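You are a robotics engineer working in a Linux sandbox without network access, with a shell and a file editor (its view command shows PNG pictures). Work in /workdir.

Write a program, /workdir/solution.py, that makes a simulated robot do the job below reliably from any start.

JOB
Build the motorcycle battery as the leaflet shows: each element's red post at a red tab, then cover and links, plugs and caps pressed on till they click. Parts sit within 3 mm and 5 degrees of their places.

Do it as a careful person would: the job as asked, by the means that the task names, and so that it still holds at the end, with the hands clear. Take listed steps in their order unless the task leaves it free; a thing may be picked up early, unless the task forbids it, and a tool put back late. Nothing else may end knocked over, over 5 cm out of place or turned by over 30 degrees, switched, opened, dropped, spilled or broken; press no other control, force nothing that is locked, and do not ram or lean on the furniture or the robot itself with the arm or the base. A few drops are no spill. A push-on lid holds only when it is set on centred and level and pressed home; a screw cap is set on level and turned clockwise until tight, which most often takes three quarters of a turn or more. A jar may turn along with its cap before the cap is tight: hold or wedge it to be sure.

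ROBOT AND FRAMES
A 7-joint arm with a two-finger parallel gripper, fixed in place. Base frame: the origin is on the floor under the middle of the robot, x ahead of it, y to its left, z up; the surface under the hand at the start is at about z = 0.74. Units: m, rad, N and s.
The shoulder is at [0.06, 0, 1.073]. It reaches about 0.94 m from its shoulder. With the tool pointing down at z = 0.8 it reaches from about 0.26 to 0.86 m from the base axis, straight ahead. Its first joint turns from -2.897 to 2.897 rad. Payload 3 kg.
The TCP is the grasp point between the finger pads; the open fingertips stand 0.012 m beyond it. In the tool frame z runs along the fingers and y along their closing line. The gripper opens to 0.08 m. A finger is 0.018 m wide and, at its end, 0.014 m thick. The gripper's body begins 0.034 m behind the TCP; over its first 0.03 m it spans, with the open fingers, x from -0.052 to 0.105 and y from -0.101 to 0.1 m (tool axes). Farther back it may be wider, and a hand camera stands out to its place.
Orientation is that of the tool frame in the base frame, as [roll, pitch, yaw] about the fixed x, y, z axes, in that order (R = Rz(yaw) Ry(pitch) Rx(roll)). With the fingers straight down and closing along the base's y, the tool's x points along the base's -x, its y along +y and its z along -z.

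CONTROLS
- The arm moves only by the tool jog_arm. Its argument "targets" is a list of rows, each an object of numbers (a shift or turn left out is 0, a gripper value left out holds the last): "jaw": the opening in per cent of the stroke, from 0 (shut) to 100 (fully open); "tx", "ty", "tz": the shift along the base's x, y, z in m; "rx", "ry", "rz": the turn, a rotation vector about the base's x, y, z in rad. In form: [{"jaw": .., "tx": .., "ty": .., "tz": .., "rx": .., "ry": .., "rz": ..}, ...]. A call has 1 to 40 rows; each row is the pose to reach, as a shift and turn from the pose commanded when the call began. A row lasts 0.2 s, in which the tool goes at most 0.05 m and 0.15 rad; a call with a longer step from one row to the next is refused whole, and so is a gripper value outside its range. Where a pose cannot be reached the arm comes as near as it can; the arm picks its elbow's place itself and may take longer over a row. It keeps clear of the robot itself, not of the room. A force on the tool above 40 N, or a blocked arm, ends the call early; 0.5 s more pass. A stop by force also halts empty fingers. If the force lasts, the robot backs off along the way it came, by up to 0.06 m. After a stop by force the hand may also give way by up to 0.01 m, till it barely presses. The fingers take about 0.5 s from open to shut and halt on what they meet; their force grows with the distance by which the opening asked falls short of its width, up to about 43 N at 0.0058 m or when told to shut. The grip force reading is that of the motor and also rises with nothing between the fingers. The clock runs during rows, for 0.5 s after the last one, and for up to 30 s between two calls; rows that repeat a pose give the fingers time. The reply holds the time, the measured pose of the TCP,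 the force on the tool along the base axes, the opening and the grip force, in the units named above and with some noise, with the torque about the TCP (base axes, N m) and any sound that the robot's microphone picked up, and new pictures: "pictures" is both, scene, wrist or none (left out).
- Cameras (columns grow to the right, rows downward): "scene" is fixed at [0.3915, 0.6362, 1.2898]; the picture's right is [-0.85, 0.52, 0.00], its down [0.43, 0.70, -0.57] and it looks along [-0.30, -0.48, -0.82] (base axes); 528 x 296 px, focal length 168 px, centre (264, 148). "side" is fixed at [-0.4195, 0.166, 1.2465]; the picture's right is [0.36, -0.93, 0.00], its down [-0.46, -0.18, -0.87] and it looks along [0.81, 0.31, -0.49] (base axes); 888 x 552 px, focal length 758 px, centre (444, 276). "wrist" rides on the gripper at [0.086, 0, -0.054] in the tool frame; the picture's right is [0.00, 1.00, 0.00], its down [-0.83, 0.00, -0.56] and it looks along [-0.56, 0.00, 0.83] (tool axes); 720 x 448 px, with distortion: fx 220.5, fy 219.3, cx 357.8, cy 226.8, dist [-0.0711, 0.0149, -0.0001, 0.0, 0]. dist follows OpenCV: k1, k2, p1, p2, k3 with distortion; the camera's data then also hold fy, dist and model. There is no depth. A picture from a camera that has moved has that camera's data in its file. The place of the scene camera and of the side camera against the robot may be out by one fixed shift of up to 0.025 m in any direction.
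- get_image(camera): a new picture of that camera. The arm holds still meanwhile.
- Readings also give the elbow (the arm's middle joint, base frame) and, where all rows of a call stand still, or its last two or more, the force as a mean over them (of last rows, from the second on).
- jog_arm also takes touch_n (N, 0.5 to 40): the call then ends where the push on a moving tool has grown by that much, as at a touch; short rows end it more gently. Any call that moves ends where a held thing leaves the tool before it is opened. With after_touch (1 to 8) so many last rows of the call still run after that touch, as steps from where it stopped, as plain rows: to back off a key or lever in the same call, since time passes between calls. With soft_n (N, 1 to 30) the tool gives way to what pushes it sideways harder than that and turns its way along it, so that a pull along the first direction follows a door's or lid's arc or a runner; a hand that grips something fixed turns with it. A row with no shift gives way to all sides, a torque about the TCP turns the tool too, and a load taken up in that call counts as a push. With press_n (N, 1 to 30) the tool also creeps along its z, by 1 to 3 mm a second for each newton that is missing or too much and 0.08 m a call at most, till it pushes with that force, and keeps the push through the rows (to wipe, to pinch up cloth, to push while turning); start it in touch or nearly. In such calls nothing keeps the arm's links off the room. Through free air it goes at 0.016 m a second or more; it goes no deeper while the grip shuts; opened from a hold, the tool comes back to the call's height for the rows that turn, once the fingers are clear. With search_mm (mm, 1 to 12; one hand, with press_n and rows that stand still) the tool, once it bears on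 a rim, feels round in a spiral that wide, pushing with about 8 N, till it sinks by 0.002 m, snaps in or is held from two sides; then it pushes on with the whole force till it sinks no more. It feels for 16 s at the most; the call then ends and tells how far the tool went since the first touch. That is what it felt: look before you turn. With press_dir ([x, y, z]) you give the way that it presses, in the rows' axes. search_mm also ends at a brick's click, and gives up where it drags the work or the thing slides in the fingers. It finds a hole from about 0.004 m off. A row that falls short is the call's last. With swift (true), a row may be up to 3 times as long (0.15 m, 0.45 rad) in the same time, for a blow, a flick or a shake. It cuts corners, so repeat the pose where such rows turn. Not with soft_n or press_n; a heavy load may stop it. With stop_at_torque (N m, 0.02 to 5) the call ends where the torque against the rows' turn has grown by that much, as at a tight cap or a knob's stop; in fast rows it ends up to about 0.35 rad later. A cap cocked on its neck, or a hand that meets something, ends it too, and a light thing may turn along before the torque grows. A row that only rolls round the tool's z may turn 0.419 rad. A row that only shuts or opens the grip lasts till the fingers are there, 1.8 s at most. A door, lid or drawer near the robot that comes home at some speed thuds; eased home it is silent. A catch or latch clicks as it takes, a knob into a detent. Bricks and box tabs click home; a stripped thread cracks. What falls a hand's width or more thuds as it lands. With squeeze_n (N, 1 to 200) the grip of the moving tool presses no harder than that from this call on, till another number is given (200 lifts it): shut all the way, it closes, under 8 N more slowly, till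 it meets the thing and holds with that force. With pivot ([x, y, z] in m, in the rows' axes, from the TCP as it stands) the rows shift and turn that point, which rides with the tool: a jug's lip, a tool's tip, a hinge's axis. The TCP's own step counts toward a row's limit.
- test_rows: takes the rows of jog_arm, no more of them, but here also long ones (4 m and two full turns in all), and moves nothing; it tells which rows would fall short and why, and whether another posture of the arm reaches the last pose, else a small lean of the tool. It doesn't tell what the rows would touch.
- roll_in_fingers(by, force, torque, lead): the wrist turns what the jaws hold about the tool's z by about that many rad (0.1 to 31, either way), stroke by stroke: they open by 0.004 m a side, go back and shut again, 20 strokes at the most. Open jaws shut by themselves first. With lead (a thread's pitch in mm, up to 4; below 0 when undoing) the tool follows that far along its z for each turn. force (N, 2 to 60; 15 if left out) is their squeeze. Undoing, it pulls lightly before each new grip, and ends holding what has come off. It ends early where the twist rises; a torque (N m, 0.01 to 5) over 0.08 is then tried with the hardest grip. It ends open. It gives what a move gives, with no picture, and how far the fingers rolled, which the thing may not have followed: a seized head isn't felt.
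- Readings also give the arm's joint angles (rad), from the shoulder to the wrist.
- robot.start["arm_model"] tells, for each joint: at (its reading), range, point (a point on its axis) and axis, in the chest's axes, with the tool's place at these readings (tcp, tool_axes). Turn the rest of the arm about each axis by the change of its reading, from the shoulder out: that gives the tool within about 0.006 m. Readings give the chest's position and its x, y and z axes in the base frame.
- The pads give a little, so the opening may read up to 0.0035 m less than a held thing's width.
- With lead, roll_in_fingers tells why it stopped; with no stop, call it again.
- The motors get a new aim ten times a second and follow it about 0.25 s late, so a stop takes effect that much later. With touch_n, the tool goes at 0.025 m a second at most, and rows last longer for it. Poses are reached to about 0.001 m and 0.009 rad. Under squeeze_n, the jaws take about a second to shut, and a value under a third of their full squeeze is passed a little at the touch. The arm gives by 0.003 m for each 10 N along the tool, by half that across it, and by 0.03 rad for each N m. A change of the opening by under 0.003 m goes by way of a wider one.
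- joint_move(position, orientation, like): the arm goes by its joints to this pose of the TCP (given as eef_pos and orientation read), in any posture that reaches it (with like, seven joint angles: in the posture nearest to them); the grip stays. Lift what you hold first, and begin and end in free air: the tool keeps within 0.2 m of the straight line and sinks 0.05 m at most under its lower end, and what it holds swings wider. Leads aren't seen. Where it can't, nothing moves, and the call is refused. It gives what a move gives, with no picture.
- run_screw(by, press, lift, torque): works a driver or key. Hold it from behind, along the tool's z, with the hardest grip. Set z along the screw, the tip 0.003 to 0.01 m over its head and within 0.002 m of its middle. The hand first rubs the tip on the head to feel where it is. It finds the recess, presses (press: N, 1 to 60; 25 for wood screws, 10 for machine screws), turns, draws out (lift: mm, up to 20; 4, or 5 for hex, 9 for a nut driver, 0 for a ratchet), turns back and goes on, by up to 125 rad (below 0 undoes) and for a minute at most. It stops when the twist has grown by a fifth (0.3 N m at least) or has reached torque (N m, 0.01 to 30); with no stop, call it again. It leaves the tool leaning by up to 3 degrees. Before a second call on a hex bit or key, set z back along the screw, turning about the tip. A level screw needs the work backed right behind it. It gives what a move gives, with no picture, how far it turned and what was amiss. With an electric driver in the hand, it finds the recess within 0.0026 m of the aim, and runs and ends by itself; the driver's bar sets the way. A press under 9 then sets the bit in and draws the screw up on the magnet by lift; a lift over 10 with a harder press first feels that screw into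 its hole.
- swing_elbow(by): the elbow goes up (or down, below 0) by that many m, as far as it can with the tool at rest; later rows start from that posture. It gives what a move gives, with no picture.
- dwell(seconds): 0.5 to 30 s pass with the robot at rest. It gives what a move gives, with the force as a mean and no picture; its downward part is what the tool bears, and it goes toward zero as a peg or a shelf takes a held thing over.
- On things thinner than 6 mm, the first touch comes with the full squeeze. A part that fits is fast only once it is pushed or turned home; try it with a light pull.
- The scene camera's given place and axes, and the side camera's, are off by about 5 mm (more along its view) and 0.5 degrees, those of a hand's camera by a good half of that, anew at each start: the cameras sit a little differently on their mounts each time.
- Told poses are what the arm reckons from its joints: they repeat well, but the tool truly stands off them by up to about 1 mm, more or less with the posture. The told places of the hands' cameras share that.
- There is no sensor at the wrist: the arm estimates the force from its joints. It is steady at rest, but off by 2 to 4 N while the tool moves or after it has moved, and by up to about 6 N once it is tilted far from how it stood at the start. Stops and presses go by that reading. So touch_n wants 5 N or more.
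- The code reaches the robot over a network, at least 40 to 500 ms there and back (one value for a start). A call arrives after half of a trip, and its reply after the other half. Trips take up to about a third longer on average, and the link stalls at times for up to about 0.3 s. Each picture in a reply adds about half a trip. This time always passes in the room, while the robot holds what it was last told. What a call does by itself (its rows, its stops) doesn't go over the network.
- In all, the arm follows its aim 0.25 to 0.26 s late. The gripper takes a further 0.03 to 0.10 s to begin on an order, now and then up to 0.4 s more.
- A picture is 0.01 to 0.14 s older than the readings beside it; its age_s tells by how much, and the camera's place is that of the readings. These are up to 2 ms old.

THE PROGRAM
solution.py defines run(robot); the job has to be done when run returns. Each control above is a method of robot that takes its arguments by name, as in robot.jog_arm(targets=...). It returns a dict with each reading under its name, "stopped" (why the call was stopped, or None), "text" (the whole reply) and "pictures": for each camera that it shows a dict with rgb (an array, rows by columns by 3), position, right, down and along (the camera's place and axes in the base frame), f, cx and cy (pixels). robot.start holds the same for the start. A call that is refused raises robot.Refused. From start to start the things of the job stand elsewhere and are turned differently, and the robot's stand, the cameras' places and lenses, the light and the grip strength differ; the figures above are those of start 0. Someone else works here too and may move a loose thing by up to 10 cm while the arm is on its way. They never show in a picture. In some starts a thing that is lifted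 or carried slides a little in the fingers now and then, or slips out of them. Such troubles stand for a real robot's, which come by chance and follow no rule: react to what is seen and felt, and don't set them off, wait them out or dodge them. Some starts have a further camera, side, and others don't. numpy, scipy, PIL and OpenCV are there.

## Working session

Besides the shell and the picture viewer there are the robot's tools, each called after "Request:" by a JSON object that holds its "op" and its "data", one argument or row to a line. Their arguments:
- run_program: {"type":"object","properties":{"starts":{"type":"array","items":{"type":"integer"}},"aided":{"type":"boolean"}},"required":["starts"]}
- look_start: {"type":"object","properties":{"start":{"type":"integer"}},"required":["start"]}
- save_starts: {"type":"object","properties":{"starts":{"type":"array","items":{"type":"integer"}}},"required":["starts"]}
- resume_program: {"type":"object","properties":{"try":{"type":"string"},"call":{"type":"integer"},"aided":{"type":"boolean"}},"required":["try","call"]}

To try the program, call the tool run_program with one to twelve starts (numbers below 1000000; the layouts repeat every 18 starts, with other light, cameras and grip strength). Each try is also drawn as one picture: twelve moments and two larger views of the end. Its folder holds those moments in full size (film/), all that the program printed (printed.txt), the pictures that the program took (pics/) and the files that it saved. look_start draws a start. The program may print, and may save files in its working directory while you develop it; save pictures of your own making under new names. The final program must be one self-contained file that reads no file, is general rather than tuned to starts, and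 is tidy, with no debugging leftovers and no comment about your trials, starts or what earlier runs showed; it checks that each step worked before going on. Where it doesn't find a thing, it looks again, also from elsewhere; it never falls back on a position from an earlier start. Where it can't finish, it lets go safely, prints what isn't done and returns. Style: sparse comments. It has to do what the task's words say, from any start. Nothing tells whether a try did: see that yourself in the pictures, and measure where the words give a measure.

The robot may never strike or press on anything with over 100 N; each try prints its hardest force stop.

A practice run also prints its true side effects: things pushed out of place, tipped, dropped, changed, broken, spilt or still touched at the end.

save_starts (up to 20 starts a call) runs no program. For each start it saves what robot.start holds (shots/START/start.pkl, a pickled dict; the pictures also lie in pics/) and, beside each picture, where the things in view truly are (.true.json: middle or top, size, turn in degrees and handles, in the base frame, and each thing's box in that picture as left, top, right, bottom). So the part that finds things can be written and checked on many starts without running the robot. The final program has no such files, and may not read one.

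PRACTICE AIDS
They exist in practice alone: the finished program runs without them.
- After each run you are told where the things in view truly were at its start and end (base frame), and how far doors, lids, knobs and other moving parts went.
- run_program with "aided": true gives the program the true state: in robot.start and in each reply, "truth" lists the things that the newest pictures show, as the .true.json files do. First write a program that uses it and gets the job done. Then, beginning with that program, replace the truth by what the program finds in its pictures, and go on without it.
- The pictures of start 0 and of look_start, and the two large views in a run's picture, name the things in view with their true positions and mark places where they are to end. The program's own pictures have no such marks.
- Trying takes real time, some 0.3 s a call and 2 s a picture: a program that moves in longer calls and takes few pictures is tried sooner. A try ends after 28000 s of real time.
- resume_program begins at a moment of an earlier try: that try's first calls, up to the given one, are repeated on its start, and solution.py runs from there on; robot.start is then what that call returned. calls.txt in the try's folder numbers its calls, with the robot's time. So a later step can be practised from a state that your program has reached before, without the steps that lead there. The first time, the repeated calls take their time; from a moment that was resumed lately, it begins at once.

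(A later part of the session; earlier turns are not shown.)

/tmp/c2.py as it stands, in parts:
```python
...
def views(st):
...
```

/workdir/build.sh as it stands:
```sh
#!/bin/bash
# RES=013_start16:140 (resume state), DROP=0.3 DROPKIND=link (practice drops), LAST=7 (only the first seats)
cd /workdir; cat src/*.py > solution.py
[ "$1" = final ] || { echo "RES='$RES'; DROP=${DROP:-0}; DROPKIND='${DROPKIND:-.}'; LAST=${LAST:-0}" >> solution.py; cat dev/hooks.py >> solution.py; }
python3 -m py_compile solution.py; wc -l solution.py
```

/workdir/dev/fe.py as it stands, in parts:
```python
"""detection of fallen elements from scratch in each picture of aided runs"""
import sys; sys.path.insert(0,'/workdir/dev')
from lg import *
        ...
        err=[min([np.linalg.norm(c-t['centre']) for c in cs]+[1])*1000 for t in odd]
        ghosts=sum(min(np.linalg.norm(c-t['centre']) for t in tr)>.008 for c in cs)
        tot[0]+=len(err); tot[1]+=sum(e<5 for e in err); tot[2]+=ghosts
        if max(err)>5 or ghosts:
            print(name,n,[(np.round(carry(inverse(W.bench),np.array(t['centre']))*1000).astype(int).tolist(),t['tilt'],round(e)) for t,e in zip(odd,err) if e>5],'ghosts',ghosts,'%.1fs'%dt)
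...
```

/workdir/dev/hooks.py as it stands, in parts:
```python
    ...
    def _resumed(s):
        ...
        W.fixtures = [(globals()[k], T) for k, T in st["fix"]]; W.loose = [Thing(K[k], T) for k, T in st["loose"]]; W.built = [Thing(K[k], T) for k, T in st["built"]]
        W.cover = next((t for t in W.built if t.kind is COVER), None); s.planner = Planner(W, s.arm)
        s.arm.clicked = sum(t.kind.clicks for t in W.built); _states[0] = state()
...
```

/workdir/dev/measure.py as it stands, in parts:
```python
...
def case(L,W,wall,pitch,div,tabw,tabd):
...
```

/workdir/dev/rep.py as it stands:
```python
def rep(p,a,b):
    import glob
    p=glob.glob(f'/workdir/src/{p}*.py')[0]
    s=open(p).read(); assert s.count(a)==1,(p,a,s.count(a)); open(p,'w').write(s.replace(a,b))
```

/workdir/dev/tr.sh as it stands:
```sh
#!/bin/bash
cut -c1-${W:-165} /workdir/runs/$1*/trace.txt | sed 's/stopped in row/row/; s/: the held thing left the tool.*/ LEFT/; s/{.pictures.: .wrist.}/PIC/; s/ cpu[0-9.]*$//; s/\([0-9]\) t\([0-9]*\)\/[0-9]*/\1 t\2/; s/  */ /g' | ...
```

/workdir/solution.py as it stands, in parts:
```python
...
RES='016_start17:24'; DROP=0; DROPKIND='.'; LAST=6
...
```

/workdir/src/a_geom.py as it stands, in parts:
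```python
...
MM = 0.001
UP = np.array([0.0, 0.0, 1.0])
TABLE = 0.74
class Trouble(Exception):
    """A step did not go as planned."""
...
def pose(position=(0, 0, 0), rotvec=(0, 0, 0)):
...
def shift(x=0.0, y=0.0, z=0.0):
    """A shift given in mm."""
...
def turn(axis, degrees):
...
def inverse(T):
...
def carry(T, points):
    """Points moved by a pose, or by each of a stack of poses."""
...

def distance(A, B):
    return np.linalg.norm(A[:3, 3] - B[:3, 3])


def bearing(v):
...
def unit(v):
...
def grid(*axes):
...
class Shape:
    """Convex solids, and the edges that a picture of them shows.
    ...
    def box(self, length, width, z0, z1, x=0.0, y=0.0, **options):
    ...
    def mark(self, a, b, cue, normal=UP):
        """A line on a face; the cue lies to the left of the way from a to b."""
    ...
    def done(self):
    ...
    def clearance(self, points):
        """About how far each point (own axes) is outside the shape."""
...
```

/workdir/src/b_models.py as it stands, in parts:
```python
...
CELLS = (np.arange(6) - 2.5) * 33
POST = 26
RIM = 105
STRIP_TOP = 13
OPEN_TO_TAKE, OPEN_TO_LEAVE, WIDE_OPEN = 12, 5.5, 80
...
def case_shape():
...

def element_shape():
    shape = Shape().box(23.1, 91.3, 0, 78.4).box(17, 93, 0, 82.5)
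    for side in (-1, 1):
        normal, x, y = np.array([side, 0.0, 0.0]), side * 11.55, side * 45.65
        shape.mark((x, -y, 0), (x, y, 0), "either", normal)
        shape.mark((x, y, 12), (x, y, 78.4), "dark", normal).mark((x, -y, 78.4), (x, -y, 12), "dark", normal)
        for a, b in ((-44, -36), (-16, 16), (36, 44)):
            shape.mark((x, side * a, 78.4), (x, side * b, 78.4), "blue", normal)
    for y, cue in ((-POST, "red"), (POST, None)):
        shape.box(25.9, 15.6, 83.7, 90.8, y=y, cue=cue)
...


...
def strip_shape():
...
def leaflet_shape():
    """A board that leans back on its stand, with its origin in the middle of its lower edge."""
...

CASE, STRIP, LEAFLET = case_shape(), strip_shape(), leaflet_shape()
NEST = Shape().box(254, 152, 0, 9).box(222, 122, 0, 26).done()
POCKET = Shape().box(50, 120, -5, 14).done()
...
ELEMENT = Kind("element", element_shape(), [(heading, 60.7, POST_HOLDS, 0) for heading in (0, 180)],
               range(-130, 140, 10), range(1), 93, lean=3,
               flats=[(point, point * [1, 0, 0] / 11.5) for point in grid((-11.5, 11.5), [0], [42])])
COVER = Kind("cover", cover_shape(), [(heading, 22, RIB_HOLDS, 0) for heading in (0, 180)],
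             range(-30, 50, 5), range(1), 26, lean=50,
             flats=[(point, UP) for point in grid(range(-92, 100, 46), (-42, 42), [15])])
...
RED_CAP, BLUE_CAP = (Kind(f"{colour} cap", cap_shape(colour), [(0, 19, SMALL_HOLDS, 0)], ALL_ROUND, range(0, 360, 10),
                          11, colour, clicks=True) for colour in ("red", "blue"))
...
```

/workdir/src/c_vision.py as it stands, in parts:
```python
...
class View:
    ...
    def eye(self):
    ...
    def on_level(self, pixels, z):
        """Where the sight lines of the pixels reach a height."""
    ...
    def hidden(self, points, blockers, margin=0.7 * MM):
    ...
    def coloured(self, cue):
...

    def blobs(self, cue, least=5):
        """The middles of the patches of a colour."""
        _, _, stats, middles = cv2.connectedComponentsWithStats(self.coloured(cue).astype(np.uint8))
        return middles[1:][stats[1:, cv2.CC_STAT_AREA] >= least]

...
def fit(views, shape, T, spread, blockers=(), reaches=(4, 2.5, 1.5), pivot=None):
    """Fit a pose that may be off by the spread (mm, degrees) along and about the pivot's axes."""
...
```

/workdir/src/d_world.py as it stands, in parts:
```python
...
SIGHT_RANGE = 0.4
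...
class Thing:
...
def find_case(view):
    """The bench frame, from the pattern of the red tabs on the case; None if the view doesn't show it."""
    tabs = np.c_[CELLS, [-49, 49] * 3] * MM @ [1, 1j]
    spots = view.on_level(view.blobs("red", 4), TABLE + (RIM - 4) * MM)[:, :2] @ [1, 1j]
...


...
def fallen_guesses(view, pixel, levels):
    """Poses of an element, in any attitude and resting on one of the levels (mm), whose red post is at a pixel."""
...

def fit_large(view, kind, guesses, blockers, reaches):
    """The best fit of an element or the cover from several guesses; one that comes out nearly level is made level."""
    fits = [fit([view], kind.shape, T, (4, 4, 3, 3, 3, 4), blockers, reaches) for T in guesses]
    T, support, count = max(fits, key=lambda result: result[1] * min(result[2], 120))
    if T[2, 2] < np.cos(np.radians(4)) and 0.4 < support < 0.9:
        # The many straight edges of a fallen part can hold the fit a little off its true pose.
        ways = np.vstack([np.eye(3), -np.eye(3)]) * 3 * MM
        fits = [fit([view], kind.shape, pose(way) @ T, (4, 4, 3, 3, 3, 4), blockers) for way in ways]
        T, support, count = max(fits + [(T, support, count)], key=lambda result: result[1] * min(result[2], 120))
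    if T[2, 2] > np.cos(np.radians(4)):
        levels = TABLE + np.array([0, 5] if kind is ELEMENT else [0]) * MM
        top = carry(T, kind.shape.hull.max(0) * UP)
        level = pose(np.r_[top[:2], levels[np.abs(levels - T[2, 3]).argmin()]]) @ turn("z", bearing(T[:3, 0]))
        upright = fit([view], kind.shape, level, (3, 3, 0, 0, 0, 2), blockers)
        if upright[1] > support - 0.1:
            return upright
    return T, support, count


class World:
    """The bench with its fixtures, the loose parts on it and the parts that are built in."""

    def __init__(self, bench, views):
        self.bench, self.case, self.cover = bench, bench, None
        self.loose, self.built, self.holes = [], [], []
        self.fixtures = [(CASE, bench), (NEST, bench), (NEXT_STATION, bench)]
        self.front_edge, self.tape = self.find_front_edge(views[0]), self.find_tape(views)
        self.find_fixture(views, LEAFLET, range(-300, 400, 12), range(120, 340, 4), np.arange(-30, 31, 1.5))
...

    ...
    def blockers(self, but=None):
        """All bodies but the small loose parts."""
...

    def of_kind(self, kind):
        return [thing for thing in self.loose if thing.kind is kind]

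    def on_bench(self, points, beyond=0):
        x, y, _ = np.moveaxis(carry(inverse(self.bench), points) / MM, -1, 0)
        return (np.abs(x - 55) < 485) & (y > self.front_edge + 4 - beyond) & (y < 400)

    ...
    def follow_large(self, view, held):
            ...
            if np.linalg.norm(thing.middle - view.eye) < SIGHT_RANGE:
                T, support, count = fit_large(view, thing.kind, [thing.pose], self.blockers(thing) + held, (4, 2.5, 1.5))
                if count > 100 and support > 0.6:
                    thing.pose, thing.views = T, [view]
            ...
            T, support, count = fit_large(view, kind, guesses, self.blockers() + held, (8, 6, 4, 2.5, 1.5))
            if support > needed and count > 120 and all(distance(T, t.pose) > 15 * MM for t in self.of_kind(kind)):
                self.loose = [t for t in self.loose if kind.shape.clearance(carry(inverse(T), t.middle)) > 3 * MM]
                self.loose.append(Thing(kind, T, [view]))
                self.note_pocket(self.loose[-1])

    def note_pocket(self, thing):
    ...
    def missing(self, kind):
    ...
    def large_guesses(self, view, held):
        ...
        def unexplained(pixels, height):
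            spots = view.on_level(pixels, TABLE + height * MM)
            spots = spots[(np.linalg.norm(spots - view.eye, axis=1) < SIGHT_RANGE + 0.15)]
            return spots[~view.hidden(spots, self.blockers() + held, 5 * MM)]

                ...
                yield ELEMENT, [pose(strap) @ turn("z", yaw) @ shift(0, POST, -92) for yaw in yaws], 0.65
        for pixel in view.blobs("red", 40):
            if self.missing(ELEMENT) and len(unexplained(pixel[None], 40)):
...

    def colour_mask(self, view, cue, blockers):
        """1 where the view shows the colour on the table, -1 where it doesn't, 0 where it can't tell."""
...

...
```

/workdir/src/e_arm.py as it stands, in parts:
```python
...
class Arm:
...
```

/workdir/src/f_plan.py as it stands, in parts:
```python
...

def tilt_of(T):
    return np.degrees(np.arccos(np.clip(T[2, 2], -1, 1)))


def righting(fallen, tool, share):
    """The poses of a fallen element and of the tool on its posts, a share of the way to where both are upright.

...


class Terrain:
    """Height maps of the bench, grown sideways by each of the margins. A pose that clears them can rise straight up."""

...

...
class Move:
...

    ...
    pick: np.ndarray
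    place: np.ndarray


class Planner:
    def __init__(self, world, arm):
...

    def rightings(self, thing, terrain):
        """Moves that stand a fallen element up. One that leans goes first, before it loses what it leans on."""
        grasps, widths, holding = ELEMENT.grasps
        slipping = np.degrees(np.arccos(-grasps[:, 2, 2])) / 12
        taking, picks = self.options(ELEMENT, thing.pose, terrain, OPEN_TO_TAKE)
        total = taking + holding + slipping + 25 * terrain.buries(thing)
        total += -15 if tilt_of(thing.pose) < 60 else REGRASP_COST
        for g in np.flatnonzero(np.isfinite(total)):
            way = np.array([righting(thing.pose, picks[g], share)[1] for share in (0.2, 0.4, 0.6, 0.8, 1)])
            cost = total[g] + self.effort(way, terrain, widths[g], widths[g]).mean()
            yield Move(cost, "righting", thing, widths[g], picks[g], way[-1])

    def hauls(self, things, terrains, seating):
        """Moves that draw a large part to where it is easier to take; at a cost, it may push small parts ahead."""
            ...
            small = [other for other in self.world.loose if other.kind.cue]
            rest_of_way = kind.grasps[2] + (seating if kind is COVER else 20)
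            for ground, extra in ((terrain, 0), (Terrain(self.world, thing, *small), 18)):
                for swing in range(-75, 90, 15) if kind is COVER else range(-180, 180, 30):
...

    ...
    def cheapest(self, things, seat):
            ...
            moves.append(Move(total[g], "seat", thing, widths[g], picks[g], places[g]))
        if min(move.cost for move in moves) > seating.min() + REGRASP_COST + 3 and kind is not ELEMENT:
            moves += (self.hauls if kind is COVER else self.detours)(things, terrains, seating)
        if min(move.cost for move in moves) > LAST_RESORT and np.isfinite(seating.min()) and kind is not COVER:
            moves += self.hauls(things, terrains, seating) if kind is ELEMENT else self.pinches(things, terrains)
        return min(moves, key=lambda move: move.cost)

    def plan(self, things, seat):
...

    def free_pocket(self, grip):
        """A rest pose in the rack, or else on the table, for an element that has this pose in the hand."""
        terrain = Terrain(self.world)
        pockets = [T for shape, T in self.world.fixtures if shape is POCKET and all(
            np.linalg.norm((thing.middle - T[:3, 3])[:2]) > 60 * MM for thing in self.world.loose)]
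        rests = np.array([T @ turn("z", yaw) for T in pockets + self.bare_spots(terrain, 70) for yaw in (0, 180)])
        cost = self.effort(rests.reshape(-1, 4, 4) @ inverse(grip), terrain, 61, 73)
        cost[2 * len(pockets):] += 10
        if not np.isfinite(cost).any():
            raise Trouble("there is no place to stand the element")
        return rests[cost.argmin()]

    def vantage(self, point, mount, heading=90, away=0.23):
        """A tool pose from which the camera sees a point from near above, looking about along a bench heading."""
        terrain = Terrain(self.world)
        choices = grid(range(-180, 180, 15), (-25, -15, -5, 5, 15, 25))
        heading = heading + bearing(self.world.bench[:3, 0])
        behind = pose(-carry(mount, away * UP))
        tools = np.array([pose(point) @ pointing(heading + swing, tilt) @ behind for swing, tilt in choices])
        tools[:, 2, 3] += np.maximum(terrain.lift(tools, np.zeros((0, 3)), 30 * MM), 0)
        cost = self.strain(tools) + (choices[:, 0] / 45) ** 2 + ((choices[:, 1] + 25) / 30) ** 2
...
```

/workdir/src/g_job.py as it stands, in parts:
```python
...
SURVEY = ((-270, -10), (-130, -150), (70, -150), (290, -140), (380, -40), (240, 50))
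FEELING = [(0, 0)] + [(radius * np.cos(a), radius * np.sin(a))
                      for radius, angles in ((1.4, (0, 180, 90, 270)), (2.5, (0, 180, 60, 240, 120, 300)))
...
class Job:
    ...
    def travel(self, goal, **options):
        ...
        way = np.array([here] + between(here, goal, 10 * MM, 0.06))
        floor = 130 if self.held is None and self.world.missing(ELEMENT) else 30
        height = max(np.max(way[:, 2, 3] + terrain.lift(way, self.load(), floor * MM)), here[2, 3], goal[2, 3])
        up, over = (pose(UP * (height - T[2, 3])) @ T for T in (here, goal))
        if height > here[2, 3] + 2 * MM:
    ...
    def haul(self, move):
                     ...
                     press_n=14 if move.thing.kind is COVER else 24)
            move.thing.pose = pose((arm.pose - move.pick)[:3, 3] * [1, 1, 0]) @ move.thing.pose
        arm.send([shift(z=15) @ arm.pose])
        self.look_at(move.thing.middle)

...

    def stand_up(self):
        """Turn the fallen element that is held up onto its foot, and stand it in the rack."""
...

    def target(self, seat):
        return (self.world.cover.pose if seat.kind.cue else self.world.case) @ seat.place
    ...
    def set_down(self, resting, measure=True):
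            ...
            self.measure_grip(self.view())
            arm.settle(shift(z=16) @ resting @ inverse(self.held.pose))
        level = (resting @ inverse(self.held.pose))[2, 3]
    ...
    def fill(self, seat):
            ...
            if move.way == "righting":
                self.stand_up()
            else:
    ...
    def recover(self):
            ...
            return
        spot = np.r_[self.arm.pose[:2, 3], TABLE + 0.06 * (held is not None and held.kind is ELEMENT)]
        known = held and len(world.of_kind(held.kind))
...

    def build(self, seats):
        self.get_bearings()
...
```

```bash
cd /workdir && cat > /tmp/e.py <<'E'
import sys; sys.path.insert(0,'/workdir/dev')
from rep import rep
rep('b_','''def element_shape():
    shape = Shape().box(23.1, 91.3, 0, 78.4).box(17, 93, 0, 82.5)
    for side in (-1, 1):
        normal, x, y = np.array([side, 0.0, 0.0]), side * 11.55, side * 45.65
        shape.mark((x, -y, 0), (x, y, 0), "either", normal)
        shape.mark((x, y, 12), (x, y, 78.4), "dark", normal).mark((x, -y, 78.4), (x, -y, 12), "dark", normal)
        for a, b in ((-44, -36), (-16, 16), (36, 44)):
            shape.mark((x, side * a, 78.4), (x, side * b, 78.4), "blue", normal)
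''','''def element_shape(fallen=False):
    """Upright, its outer plates are in shadow; fallen, they show olive within a bluish frame."""
    width, plate = (88, "olive") if fallen else (91.3, "dark")
    shape = Shape().box(23.1, width, 0, 78.4).box(17, 93, 0, 82.5)
    for side in (-1, 1):
        normal, x, y = np.array([side, 0.0, 0.0]), side * 11.55, side * width / 2
        shape.mark((x, -y, 0), (x, y, 0), "either", normal)
        shape.mark((x, y, 12), (x, y, 78.4), plate, normal).mark((x, -y, 78.4), (x, -y, 12), plate, normal)
        for span in ((-44, -36), (-16, 16), (36, 44)):
            a, b = span[::-1] if fallen else span
            shape.mark((x, side * a, 78.4), (x, side * b, 78.4), plate if fallen else "blue", normal)
''')
rep('b_','''CASE, STRIP, LEAFLET = case_shape(), strip_shape(), leaflet_shape()
''','''def tabs_shape():
    shape = Shape()
    for x, y in TABS:
        shape.box(30, 14, RIM - 22, RIM + 1, x, y)
    return shape.done()


CASE, STRIP, LEAFLET, FALLEN_ELEMENT = case_shape(), strip_shape(), leaflet_shape(), element_shape(fallen=True)
RED_TABS, RED_POST = tabs_shape(), Shape().box(26, 16, 83, 91, y=-POST).box(9, 9, 91, 113, y=-POST).done()
''')
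rep('b_','''POST = 26
''','''TABS = np.c_[CELLS, [-49, 49] * 3]
POST = 26
''')
rep('d_','tabs = np.c_[CELLS, [-49, 49] * 3] * MM @ [1, 1j]','tabs = TABS * MM @ [1, 1j]')
rep('f_','''def tilt_of(T):
    return np.degrees(np.arccos(np.clip(T[2, 2], -1, 1)))


''','')
rep('a_','''def distance(A, B):''','''def tilt_of(T):
    return np.degrees(np.arccos(np.clip(T[2, 2], -1, 1)))


def distance(A, B):''')
rep('c_','''    def blobs(self, cue, least=5):
        """The middles of the patches of a colour."""
        _, _, stats, middles = cv2.connectedComponentsWithStats(self.coloured(cue).astype(np.uint8))
''','''    def blobs(self, cue, least=5, but=()):
        """The middles of the patches of a colour, but for where certain bodies are."""
        mask = self.coloured(cue).astype(np.uint8)
        if but:
            pixels = np.argwhere(mask)
            mask[tuple(pixels.T)] = ~self.hidden(self.on_level(pixels[:, ::-1], TABLE), but, 4 * MM)
        _, _, stats, middles = cv2.connectedComponentsWithStats(mask)
''')
s=open('/workdir/src/d_world.py').read()
a=s.index('def fit_large('); b=s.index('class World')
s=s[:a]+'''def fit_large(view, kind, guesses, blockers, reaches):
    """The best fit of an element or the cover from several guesses; one that comes out nearly level is made level."""
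    def fitted(T):
        shape = FALLEN_ELEMENT if kind is ELEMENT and tilt_of(T) > 25 else kind.shape
        return fit([view], shape, T, (4, 4, 3, 3, 3, 4), blockers, reaches)

    def merit(result):
        return result[1] * min(result[2], 120)

    T, support, count = max(map(fitted, guesses), key=merit)
    if tilt_of(T) > 4 and 0.35 < support < 0.9:
        # The many straight edges of a fallen part can hold the fit a little off its true pose.
        fits = [fitted(pose(way * 3 * MM) @ T) for way in np.vstack([np.eye(3), -np.eye(3)])]
        T, support, count = max(fits + [(T, support, count)], key=merit)
    if tilt_of(T) < 4:
        levels = TABLE + np.array([0, 5] if kind is ELEMENT else [0]) * MM
        top = carry(T, kind.shape.hull.max(0) * UP)
        level = pose(np.r_[top[:2], levels[np.abs(levels - T[2, 3]).argmin()]]) @ turn("z", bearing(T[:3, 0]))
        upright = fit([view], kind.shape, level, (3, 3, 0, 0, 0, 2), blockers)
        if upright[1] > support - 0.1:
            return upright
    return T, support, count


'''+s[b:]
a=s.index('        for pixel in view.blobs("red", 40):'); b=s.index('    def colour_mask')
s=s[:a]+'''        if not self.missing(ELEMENT):
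            return
        red = [(RED_TABS, self.case)] + [(RED_POST, thing.pose) if thing.kind is ELEMENT else thing.body
                                         for thing in self.loose + self.built if thing.kind in (ELEMENT, COVER, RED_CAP)]
        for pixel in view.blobs("red", 40, but=red + held):
            low, high, top = (view.on_level(pixel, TABLE + height * MM) for height in (30, 140, 220))
            levels = [10, 40] if len(unexplained(pixel[None], 40)) else []
            if CASE.clearance(carry(inverse(self.case), np.linspace(high, top, 5)) * [1, 1, 0]).min() < 40 * MM:
                levels += [RIM - 40, RIM + 5]
            if levels and self.missing(ELEMENT):
                yield ELEMENT, fallen_guesses(view, pixel, levels), 0.62

'''+s[b:]
s=s.replace("low, high, top = (view.on_level(pixel, TABLE + height * MM) for height in (30, 140, 220))","high, top = (view.on_level(pixel, TABLE + height * MM) for height in (140, 220))")
s=s.replace("spots[(np.linalg.norm(spots - view.eye, axis=1) < SIGHT_RANGE + 0.15)]","spots[self.on_bench(spots, 50) & (np.linalg.norm(spots - view.eye, axis=1) < SIGHT_RANGE + 0.15)]")
s=s.replace("return (np.abs(x - 55) < 485) & (y > self.front_edge + 4 - beyond) & (y < 400)","return (x > -430 - beyond) & (x < 540) & (y > self.front_edge + 4 - beyond) & (y < 400)")
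s=s.replace('''                T, support, count = fit_large(view, thing.kind, [thing.pose], self.blockers(thing) + held, (4, 2.5, 1.5))
''','''                # One picture tells little of how far off a fallen part is.
                ray = unit(thing.middle - thing.views[0].eye) * MM if thing.views and tilt_of(thing.pose) > 4 else 0 * UP
                guesses = [pose(ray * depth) @ thing.pose for depth in (range(-15, 20, 5) if ray.any() else [0])]
                T, support, count = fit_large(view, thing.kind, guesses, self.blockers(thing) + held, (4, 2.5, 1.5))
''')
s=s.replace('''            if support > needed and count > 120 and all(distance(T, t.pose) > 15 * MM for t in self.of_kind(kind)):
                self.loose = [t for t in self.loose if kind.shape.clearance(carry(inverse(T), t.middle)) > 3 * MM]
                self.loose.append(Thing(kind, T, [view]))
                self.note_pocket(self.loose[-1])
''','''            new = Thing(kind, T, [view])
            known = [old for old in self.loose + self.built if old.kind is kind]
            if support > needed and count > 120 and all(np.linalg.norm(new.middle - old.middle) > 20 * MM for old in known):
                self.loose = [t for t in self.loose if kind.shape.clearance(carry(inverse(T), t.middle)) > 3 * MM] + [new]
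                self.note_pocket(new)
''')
open('/workdir/src/d_world.py','w').write(s)
E
python3 /tmp/e.py; sed -i 's/e<5 for e in err/e<8 for e in err/; s/max(err)>5/max(err)>8/; s/if e>5/if e>8/g; s/>.008 for c/>.015 for c/' dev/fe.py; python3 dev/fe.py 019_start17 015_start16 | cut -c1-150
```

```text
019_start17 3 [([-282, -34, 64], 52, 108)] ghosts 0 2.9s
019_start17 6 [([-282, -34, 64], 52, 136)] ghosts 0 4.4s
019_start17 9 [([-282, -34, 64], 52, 108)] ghosts 0 2.8s
019_start17 25 [([-403, -75, 22], 106, 135), ([-157, -75, 33], 91, 135)] ghosts 0 2.8s
019_start17 37 [([-157, -75, 33], 91, 139)] ghosts 0 5.7s
019_start17 40 [([-286, -30, 34], 90, 124)] ghosts 0 2.7s
019_start17 55 [([-403, -75, 22], 106, 126)] ghosts 0 2.4s
019_start17 65 [([-409, -75, 21], 105, 220), ([-301, -27, 34], 90, 123)] ghosts 0 1.7s
019_start17 96 [([-414, -75, 20], 105, 116)] ghosts 0 2.9s
019_start17 102 [([-414, -75, 20], 105, 199), ([-308, -30, 34], 90, 109)] ghosts 0 1.3s
019_start17 122 [([-315, -32, 34], 90, 118), ([-343, -50, 104], 0, 125)] ghosts 0 2.1s
019_start17 124 [([-421, -76, 15], 94, 121), ([-315, -32, 34], 90, 77)] ghosts 0 1.0s
019_start17 127 [([-315, -32, 34], 90, 1000), ([-343, -50, 104], 0, 1000)] ghosts 0 1.2s
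019_start17 142 [([-315, -32, 34], 90, 1000), ([-343, -50, 104], 0, 1000)] ghosts 0 1.1s
019_start17 145 [([-315, -32, 34], 90, 10)] ghosts 0 1.4s
019_start17 160 [([-421, -76, 15], 94, 117), ([-343, -50, 104], 0, 79)] ghosts 0 1.1s
019_start17 167 [([-421, -76, 15], 94, 119), ([-315, -32, 34], 90, 81)] ghosts 0 1.2s
019_start17 171 [([-421, -76, 15], 94, 1000), ([-315, -32, 34], 90, 1000), ([-344, -61, 104], 0, 1000)] ghosts 0 1.8s
019_start17 178 [([-315, -32, 34], 90, 120), ([-344, -61, 104], 0, 123)] ghosts 0 2.7s
019_start17 182 [([-421, -76, 15], 94, 1000), ([-315, -32, 34], 90, 1000), ([-344, -61, 104], 0, 1000)] ghosts 0 1.7s
019_start17 189 [([-344, -61, 104], 0, 80)] ghosts 0 2.9s
019_start17 194 [([-344, -61, 104], 0, 81)] ghosts 0 2.0s
015_start16 79 [([-217, 64, 34], 90, 1000)] ghosts 0 0.2s
015_start16 97 [([-217, 64, 34], 90, 10)] ghosts 0 1.1s
015_start16 115 [([-161, 79, 31], 94, 1000)] ghosts 0 0.2s
015_start16 133 [([-161, 79, 31], 94, 1000)] ghosts 0 0.2s
015_start16 154 [([-161, 79, 31], 94, 1000)] ghosts 0 2.2s
015_start16 172 [([-161, 79, 31], 94, 1000)] ghosts 0 0.3s
015_start16 190 [([-161, 79, 31], 94, 1000)] ghosts 0 0.2s
015_start16 211 [([-161, 79, 31], 94, 1000)] ghosts 0 2.0s
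015_start16 229 [([-161, 79, 31], 94, 1000)] ghosts 0 0.2s
015_start16 247 [([-161, 79, 31], 94, 1000)] ghosts 0 0.2s
015_start16 268 [([-161, 79, 31], 94, 1000)] ghosts 0 1.9s
cases, found, ghosts [104, np.int64(57), np.int64(0)]
```

```bash
cd /workdir && cat > /tmp/e.py <<'E'
import sys; sys.path.insert(0,'/workdir/dev')
from rep import rep
s=open('/workdir/src/f_plan.py').read()
a=s.index('def righting('); b=s.index('class Terrain')
s=s[:a]+'''def righting(fallen, tool, slip, share):
    """The poses of a fallen element and of the tool on its posts, a share of the way to where the element is upright.

    The pads bear little torque, so the element is kept on its foot. The posts work out of the fingers as they turn in
    them, so the tool turns along, but for the slip (degrees).
    """
    foot = carry(fallen, ELEMENT.shape.corners[0][:4])
    hinge = pose(foot[foot[:, 2] < foot[:, 2].min() + 3 * MM].mean(0))
    swing = unit(np.cross(fallen[:3, 2], UP)) * np.radians(tilt_of(fallen))
    element = hinge @ pose(rotvec=share * swing) @ inverse(hinge) @ fallen
    return element, element @ shift(z=101 - 3 * share) @ turn("y", share * slip) @ shift(z=-101) @ inverse(fallen) @ tool


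'''+s[b:]
a=s.index('    def rightings('); b=s.index('    def hauls(')
s=s[:a]+'''    def rightings(self, thing, terrain):
        """Moves that stand a fallen element up. One that leans goes first, before it loses what it leans on."""
        grasps, widths, holding = ELEMENT.grasps
        angles = np.degrees(np.arctan2(grasps[:, 0, 2], -grasps[:, 2, 2]))
        taking, picks = self.options(ELEMENT, thing.pose, terrain, OPEN_TO_TAKE)
        total = taking + holding + 25 * terrain.buries(thing) + (-15 if tilt_of(thing.pose) < 60 else 0)
        for g in np.flatnonzero(np.isfinite(total)):
            for slip in {angles[g] - np.clip(angles[g], -lean, lean) for lean in (0, 20, 35, 50)}:
                way = np.array([righting(thing.pose, picks[g], slip, share)[1] for share in (0.25, 0.5, 0.75, 1)])
                cost = total[g] + (slip / 15) ** 2 + self.effort(way, terrain, widths[g], widths[g]).mean()
                yield Move(cost, "righting", thing, widths[g], picks[g], way[-1], slip)

'''+s[b:]
open('/workdir/src/f_plan.py','w').write(s)
rep('f_','''    place: np.ndarray

''','''    place: np.ndarray
    slip: float = 0.0

''')
rep('f_','''            rest_of_way = kind.grasps[2] + (seating if kind is COVER else 20)
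''','''            slip = np.maximum(np.degrees(np.arccos(-kind.grasps[0][:, 2, 2])) - 40, 0)
            rest_of_way = kind.grasps[2] + (seating if kind is COVER else 8 + (slip / 15) ** 2)
''')
rep('f_','''        if min(move.cost for move in moves) > seating.min() + REGRASP_COST + 3 and kind is not ELEMENT:
            moves += (self.hauls if kind is COVER else self.detours)(things, terrains, seating)
        if min(move.cost for move in moves) > LAST_RESORT and np.isfinite(seating.min()) and kind is not COVER:
            moves += self.hauls(things, terrains, seating) if kind is ELEMENT else self.pinches(things, terrains)
        return min(moves, key=lambda move: move.cost)
''','''        if min(move.cost for move in moves) > seating.min() + REGRASP_COST + (14 if kind is ELEMENT else 3):
            moves += (self.detours if kind.cue else self.hauls)(things, terrains, seating)
        if min(move.cost for move in moves) > LAST_RESORT and np.isfinite(seating.min()) and kind.cue:
            moves += self.pinches(things, terrains)
        # What has fallen onto the battery is in the way there.
        return min(moves, key=lambda move: move.cost - 30 * self.world.over_case(move.thing.middle))
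''')
rep('f_','''    def free_pocket(self, grip):
        """A rest pose in the rack, or else on the table, for an element that has this pose in the hand."""
        terrain = Terrain(self.world)
        pockets = [T for shape, T in self.world.fixtures if shape is POCKET and all(
            np.linalg.norm((thing.middle - T[:3, 3])[:2]) > 60 * MM for thing in self.world.loose)]
        rests = np.array([T @ turn("z", yaw) for T in pockets + self.bare_spots(terrain, 70) for yaw in (0, 180)])
        cost = self.effort(rests.reshape(-1, 4, 4) @ inverse(grip), terrain, 61, 73)
        cost[2 * len(pockets):] += 10
        if not np.isfinite(cost).any():
            raise Trouble("there is no place to stand the element")
        return rests[cost.argmin()]
''','''    def free_pocket(self, grip):
        """A rest pose in the rack, or else on the table, for an element that has this pose in the hand."""
        world, terrain = self.world, Terrain(self.world)
        pockets = [T @ turn("z", yaw) for shape, T in world.fixtures if shape is POCKET for yaw in (0, 180)]
        spots = [world.bench @ shift(x, y) @ turn("z", yaw)
                 for x, y, yaw in grid(range(-380, 400, 30), range(-190, 170, 30), range(0, 360, 90))]
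        rests, footprint = np.array(pockets + spots), grid(range(-20, 21, 8), range(-54, 55, 6), [0]) * MM
        gap = next(terrain.gaps(rests, footprint, terrain.heights[:1]))
        on_table = np.arange(len(rests)) >= len(pockets)
        free = (gap.max(1) < MM) & (gap.min(1) > np.where(on_table, -MM, -15 * MM))
        cost = np.full(len(rests), np.inf)
        cost[free] = self.effort(rests[free] @ inverse(grip), terrain, 61, 73) + 8 * on_table[free]
        cost += [distance(T, self.arm.pose) / 0.1 for T in rests]
        if not np.isfinite(cost).any():
            raise Trouble("there is no place to stand the element")
        return rests[cost.argmin()]
''')
rep('f_','''terrain.lift(tools, np.zeros((0, 3)), 30 * MM), 0)''','''terrain.lift(tools, np.zeros((0, 3)), self.world.unmapped), 0)''')
rep('d_','''    def of_kind(self, kind):''','''    def over_case(self, point):
        return CASE.clearance(carry(inverse(self.case), point[None]) * [1, 1, 0])[0] < 10 * MM

    def of_kind(self, kind):''')
rep('d_','''        self.loose, self.built, self.holes = [], [], []
''','''        self.loose, self.built, self.holes = [], [], []
        self.unmapped = 30 * MM  # the height that things not yet seen may reach
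''')
rep('d_','''        levels = TABLE + np.array([0, 5] if kind is ELEMENT else [0]) * MM
        top = carry(T, kind.shape.hull.max(0) * UP)
        level = pose(np.r_[top[:2], levels[np.abs(levels - T[2, 3]).argmin()]]) @ turn("z", bearing(T[:3, 0]))
''','''        levels = TABLE + np.array([0, 5] if kind is ELEMENT else [0]) * MM
        top, z = carry(T, kind.shape.hull.max(0) * UP), levels[np.abs(levels - T[2, 3]).argmin()]
        level = pose(np.r_[top[:2], z if T[2, 3] < z + 5 * MM else T[2, 3]]) @ turn("z", bearing(T[:3, 0]))
''')
rep('d_','''            high, top = (view.on_level(pixel, TABLE + height * MM) for height in (140, 220))
''','')
rep('d_','''            if CASE.clearance(carry(inverse(self.case), np.linspace(high, top, 5)) * [1, 1, 0]).min() < 40 * MM:
''','''            if any(self.over_case(view.on_level(pixel, TABLE + height * MM), 40) for height in (130, 170, 210)):
''')
rep('d_','''    def over_case(self, point):
        return CASE.clearance(carry(inverse(self.case), point[None]) * [1, 1, 0])[0] < 10 * MM''','''    def over_case(self, point, margin=10):
        return CASE.clearance(carry(inverse(self.case), point[None]) * [1, 1, 0])[0] < margin * MM''')
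s=open('/workdir/src/g_job.py').read()
a=s.index('    def stand_up(self)'); b=s.index('    def target(self')
s=s[:a]+'''    def stand_up(self, slip):
        """Turn the fallen element that is held up onto its foot, and stand it in the rack."""
        arm, held = self.arm, self.held
        shares = np.linspace(0, 1, 3 + int(tilt_of(self.origin) / 5))[1:]
        steps = [righting(self.origin, arm.pose, slip, share) for share in shares]
        arm.send([tool for _, tool in steps], touch_n=20)
        self.origin, tool = steps[-1]
        held.pose = inverse(tool) @ self.origin @ shift(z=-3)
        if not self.has_grip():
            raise Trouble("the element left the fingers")
        arm.move(shift(z=25) @ tool, stride=15 * MM)
        self.origin = self.planner.free_pocket(held.pose)
        self.set_down(self.origin)

'''+s[b:]
s=s.replace('self.stand_up()','self.stand_up(move.slip)')
s=s.replace('''        floor = 130 if self.held is None and self.world.missing(ELEMENT) else 30
        height = max(np.max(way[:, 2, 3] + terrain.lift(way, self.load(), floor * MM)), here[2, 3], goal[2, 3])
''','''        floor = max(self.world.unmapped, 130 * MM * (self.held is None and self.world.missing(ELEMENT)))
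        height = max(np.max(way[:, 2, 3] + terrain.lift(way, self.load(), floor)), here[2, 3], goal[2, 3])
''')
s=s.replace("arm.settle(shift(z=16) @ resting @ inverse(self.held.pose))","arm.settle(shift(z=16 if self.held.kind.cue else 35) @ resting @ inverse(self.held.pose))")
s=s.replace('''            move.thing.pose = pose((arm.pose - move.pick)[:3, 3] * [1, 1, 0]) @ move.thing.pose
''','''            move.thing.pose = pose((arm.pose - move.pick)[:3, 3] * [1, 1, 0]) @ move.thing.pose
            move.thing.views = []
''')
a=s.index('        spot = np.r_[self.arm.pose[:2, 3], TABLE + 0.06'); b=s.index('    def build(')
s=s[:a]+'''        spot = np.r_[self.arm.pose[:2, 3], TABLE]
        known = held and len(world.of_kind(held.kind))
        self.held = None
        if held is not None and held.kind is ELEMENT:
            self.find_elements(spot)
            return
        for heading in (90, 160, 20):
            self.look_at(spot, heading)
            if held is None or len(world.of_kind(held.kind)) > known:
                break

    def find_elements(self, spot):
        """Look for a dropped element and any that it took along; from high up at first, as it may stand on the case."""
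        world, low = self.world, self.world.unmapped
        around = [carry(world.bench, np.array([x, y, 0]) * MM) for x, y in AROUND_RACK]
        around.sort(key=lambda point: np.linalg.norm(point - spot))
        looks = [(spot, heading, 0.24) for heading in (90, 160, 20) if world.over_case(spot, 90)]
        looks += [(point, heading, low) for heading in (90, 160, 20) for point in [spot] + around]
        try:
            for point, heading, world.unmapped in looks:
                self.look_at(point, heading)
                if not world.missing(ELEMENT):
                    break
        finally:
            world.unmapped = low

'''+s[b:]
s=s.replace('''FEELING = [''','''AROUND_RACK = ((-270, -90), (-270, 70), (-370, -10), (-170, -10), (-60, -130), (-60, 120), (60, 0))
FEELING = [''')
open('/workdir/src/g_job.py','w').write(s)
E
python3 /tmp/e.py; sed -i 's/W.tape=st.get(.tape.,435); W.searching=False/W.tape=st.get("tape",435); W.unmapped=.03/' dev/lg.py; sed -i 's/W.cover = next((t for t in W.built if t.kind is COVER), None); s.planner/W.unmapped = .03; W.cover = next((t for t in W.built if t.kind is COVER), None); s.planner/' dev/hooks.py
cat >> dev/hooks.py <<'E'
if RES and LAST == 6:
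    _build = Job.get_bearings
    def _gb(s):
        _build(s); s.find_elements(np.r_[s.arm.pose[:2, 3], TABLE])
    Job.get_bearings = _gb
E
RES=016_start17:24 LAST=6 ./build.sh
```

```text
1937 solution.py
```

Request:
{"op": "resume_program", "data": {
  "try": "018_start17",
  "call": 46,
  "aided": true
}}

```text
start 17: the program ran to its end; ended at 755 s after 320 calls; force stops 2, the hardest at 45 N; side effects: none; picture: runs/020_start17/film.png
truly, at the start (base frame, m): cell element middle [-0.01, 0.49, 0.801], turned 0.0 degrees; cell element middle [0.06, 0.49, 0.801], turned 0.0 degrees; cell element middle [0.13, 0.49, 0.801], turned 0.0 degrees; cell element middle [-0.01, 0.62, 0.801], turned 0.0 degrees; cell element middle [0.06, 0.62, 0.801], turned 0.0 degrees; cell element middle [0.13, 0.62, 0.801], turned 0.0 degrees; motorcycle battery cover middle [0.615, 0.645, 0.753], turned 14.0 degrees; cell link middle [0.495, 0.527, 0.751], turned 88.0 degrees; cell link middle [0.539, 0.512, 0.751], turned 80.0 degrees; cell link middle [0.61, 0.465, 0.751], turned 92.0 degrees; cell link middle [0.682, 0.525, 0.751], turned -38.0 degrees; cell link middle [0.761, 0.415, 0.751], turned -147.0 degrees; push-in vent plug middle [0.262, 0.367, 0.753], turned 23.0 degrees; push-in vent plug middle [0.342, 0.469, 0.753], turned -143.0 degrees; push-in vent plug middle [0.452, 0.466, 0.753], turned 20.0 degrees; push-in vent plug middle [0.478, 0.43, 0.758], turned 0.0 degrees
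truly, at the end (base frame, m): cell element middle [0.413, 0.566, 0.808], turned 180.0 degrees; cell element middle [0.281, 0.565, 0.808], turned -180.0 degrees; cell element middle [0.346, 0.566, 0.808], turned -180.0 degrees; cell element middle [0.313, 0.566, 0.808], turned 0.0 degrees; cell element middle [0.379, 0.566, 0.808], turned 0.0 degrees; cell element middle [0.247, 0.565, 0.808], turned 0.0 degrees; motorcycle battery cover middle [0.615, 0.645, 0.753], turned 14.0 degrees; cell link middle [0.495, 0.527, 0.751], turned 88.0 degrees; cell link middle [0.539, 0.512, 0.751], turned 80.0 degrees; cell link middle [0.61, 0.465, 0.751], turned 92.0 degrees; cell link middle [0.682, 0.525, 0.751], turned -38.0 degrees; cell link middle [0.761, 0.415, 0.751], turned -147.0 degrees; push-in vent plug middle [0.262, 0.367, 0.753], turned 23.0 degrees; push-in vent plug middle [0.342, 0.469, 0.753], turned -143.0 degrees; push-in vent plug middle [0.452, 0.466, 0.753], turned 20.0 degrees; push-in vent plug middle [0.478, 0.43, 0.758], turned 0.0 degrees
element 1: the arm stopped short: stopped in row 6: the held thing left the tool; the commanded pose is now the measured one
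element 5: the arm stopped short: stopped in row 6: the held thing left the tool; the commanded pose is now the measured one
element 2: the element left the fingers
element 2: the arm stopped short: stopped in row 6: the held thing left the tool; the commanded pose is now the measured one
the battery is built
calls 320 real 644 s cpu 107 mem 509
```

```bash
cd /workdir && ls && ls src && wc -l src/*.py && cat build.sh && W=150 dev/tr.sh 020 | grep -B8 -A3 '!!\|limit' | head -120
```

```text
__pycache__
all_truth.txt
backup
build.sh
dev
pics
runs
shots
solution.py
src
start0
tools_list.py
tools_list2.py
a_geom.py
b_models.py
c_vision.py
d_world.py
e_arm.py
f_plan.py
g_job.py
  183 src/a_geom.py
  187 src/b_models.py
  255 src/c_vision.py
  359 src/d_world.py
   99 src/e_arm.py
  331 src/f_plan.py
  409 src/g_job.py
 1823 total
#!/bin/bash
# RES=013_start16:140 (resume state), DROP=0.3 DROPKIND=link (practice drops), LAST=7 (only the first seats)
cd /workdir; cat src/*.py > solution.py
[ "$1" = final ] || { echo "RES='$RES'; DROP=${DROP:-0}; DROPKIND='${DROPKIND:-.}'; LAST=${LAST:-0}" >> solution.py; cat dev/hooks.py >> solution.py; }
python3 -m py_compile solution.py; wc -l solution.py
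 plan element [-340.2 57.1 61.5] up1 cost0.7 pick [-340.2 57.1 112. ] h-180 t0 place [-82.5 0. 119. ] h-180 t0 seat
35 t164 3 [-388.1 -2.7 172.8] h-200 t-25 w80.1 F [-2.1 -0.1 -1.3] 
36 t166 9 PIC [-339.7 56.9 171.9] h-180 t-0 w80.1 F [-1.5 -0.8 -2. ] 
 plan element [-340.2 56.7 61.5] up1 cost0.7 pick [-340.2 56.7 112. ] h-180 t0 place [-82.5 0. 119. ] h-180 t0 seat
39 t169 6 [-340.3 56.7 134. ] h-180 t-0 w73.1 F [-0.2 -0.1 -1.5] 
40 t171 6 {'touch_n': 9} [-340.7 56.6 111.6] h-180 t-0 w73.1 F [-1. 0.4 -2. ] 
41 t173 3 [-340.6 56.6 111.8] h-180 t-0 w60.8 F [-1.1 0.3 -2.2] 
42 t175 6 [-339.9 56.3 235.6] h-180 t0 w0.0 F [-1.1 -0.2 -2.6] row 6 LEFT
!! element 1: the arm stopped short: row 6 LEFT
43 t176 3 [-339.9 56.3 235.6] h-180 t0 w0.0 F [-1.1 0. -2.2] 
45 t182 23 PIC [-339.5 75.4 140.5] h-270 t-25 w80.1 F [-0.4 -0.9 -0.7] 
47 t186 2 [-339.8 75.1 154.7] h-270 t-25 w80.1 F [-0.8 -1.1 -1.5] 
--
 plan element [-269. 56.4 61.5] up1 cost4.8 pick [-269. 56.4 112. ] h-180 t0 place [ 49.9 0.3 118.5] h-180 t0 seat
95 t272 2 [-408.5 -55.7 172.2] h-270 t-25 w79.6 F [-0.4 -1.3 -3.1] 
96 t276 18 PIC [-268.9 57. 172.3] h-180 t-0 w79.6 F [-2.2 0.3 -2.6] 
 plan element [-269.2 56.7 61.5] up1 cost4.7 pick [-273.2 56.7 112. ] h-180 t0 place [ 45.9 0.3 118.5] h-180 t0 seat
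99 t279 6 [-273.6 56.6 134. ] h-179 t-0 w72.5 F [-0.4 -0.9 -0.1] 
100 t281 6 {'touch_n': 9} [-274. 56.7 112.2] h-179 t-0 w72.5 F [-1.5 -1.1 -0.8] 
101 t283 3 [-274.1 56.6 112.2] h-179 t0 w60.8 F [-1.5 -1.5 -1.2] 
102 t285 6 [-273.7 56.6 241.4] h-179 t0 w0.0 F [-0.8 -0.4 -1.2] row 6 LEFT
!! element 5: the arm stopped short: row 6 LEFT
103 t286 3 [-273.7 56.6 241.4] h-179 t0 w0.0 F [-0.7 -0.3 -1.2] 
105 t292 23 PIC [-273.3 75.7 140.2] h90 t-25 w80.1 F [-1.7 -1.8 -1.4] 
107 t296 2 [-273.3 75.6 155.2] h-270 t-25 w80.1 F [-2.1 -0.6 -2.1] 
--
170 t430 10 PIC [-186.1 -60.8 173.9] h90 t-25 w79.8 F [-1.1 -1.8 -0.9] 
 plan element [-175.6 -78.5 26.6] up0 cost16.3 pick [-129. -80. 24.2] h-182 t-12 place [-240.9 -75.9 107.3] h-180 t-50 righting
173 t439 23 PIC [-129.1 -79.8 83.8] h-182 t-12 w79.8 F [-0.6 -0.7 -0.4] 
 plan element [-177.4 -78.2 34.6] up-0 cost17.9 pick [-131.1 -80.1 28.9] h-182 t-8 place [-241.7 -75.5 121.3] h-182 t-50 righting
176 t442 7 [-131.2 -80.4 51.2] h-182 t-8 w72.8 F [-1.7 -0.3 -1.7] 
177 t444 6 {'touch_n': 9} [-130.8 -79.9 28.5] h-182 t-8 w72.8 F [-1.4 -1.3 -0.7] 
178 t446 3 [-130.9 -79.8 28.4] h-182 t-8 w60.8 F [-1.5 -1.2 -1.1] 
179 t453 20 {'touch_n': 20} [-230.3 -76.2 123.3] h-182 t-47 w33.3 F [ 1.5 -2.6 0.4] row 20 LEFT
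!! element 2: the element left the fingers
180 t454 3 [-230.8 -75.7 123.9] h-182 t-47 w32.8 F [ 0.6 -2.3 -4.5] 
181 t456 6 [-230.4 -75.4 235.6] h-182 t-46 w0.0 F [-0.9 -0.8 1.4] row 6 LEFT
!! element 2: the arm stopped short: row 6 LEFT
182 t457 3 [-230.7 -75.6 235. ] h-182 t-47 w0.0 F [-1.1 -0.3 0.3] 
184 t463 26 PIC [-229.9 -56.6 140.5] h90 t-25 w79.8 F [-1.4 -0.7 -1. ] 
186 t468 2 [-229.9 -56.4 154.3] h90 t-25 w79.8 F [-1.5 -0.9 -2.6] 
--
 grip [-0.9 0.1 1.4 -0.5 1.7 -0.4] sup0.76
 aim [ 81.4 0.4 120. ] h-0 t2
316 t746 8 [ 81.6 0.4 216.8] h-0 t2 w60.8 F [-0.9 -0.5 -6.8] 
317 t750 22 {'touch_n': 8} [ 82.1 0.6 120.2] h-0 t2 w60.8 F [-0.8 -0.3 -5.5] touch21 
318 t752 3 [ 82. 0.6 120.2] h-0 t2 w66.8 F [-1.1 -0.7 -0.2] 
319 t753 4 [ 81.8 0.9 150.2] h-0 t2 w66.8 F [-1.7 0.7 -3.1] 
320 t755 4 PIC [ 82.2 0.7 205. ] h-0 t2 w79.8 F [ 0. -0.1 -2.6] 
 SEATED element 6 sup0.94 [-0.2 -0.2 0. 0. 0. -0.1]
!! the battery is built
!! calls 320 real 644 s cpu 107 mem 509
```

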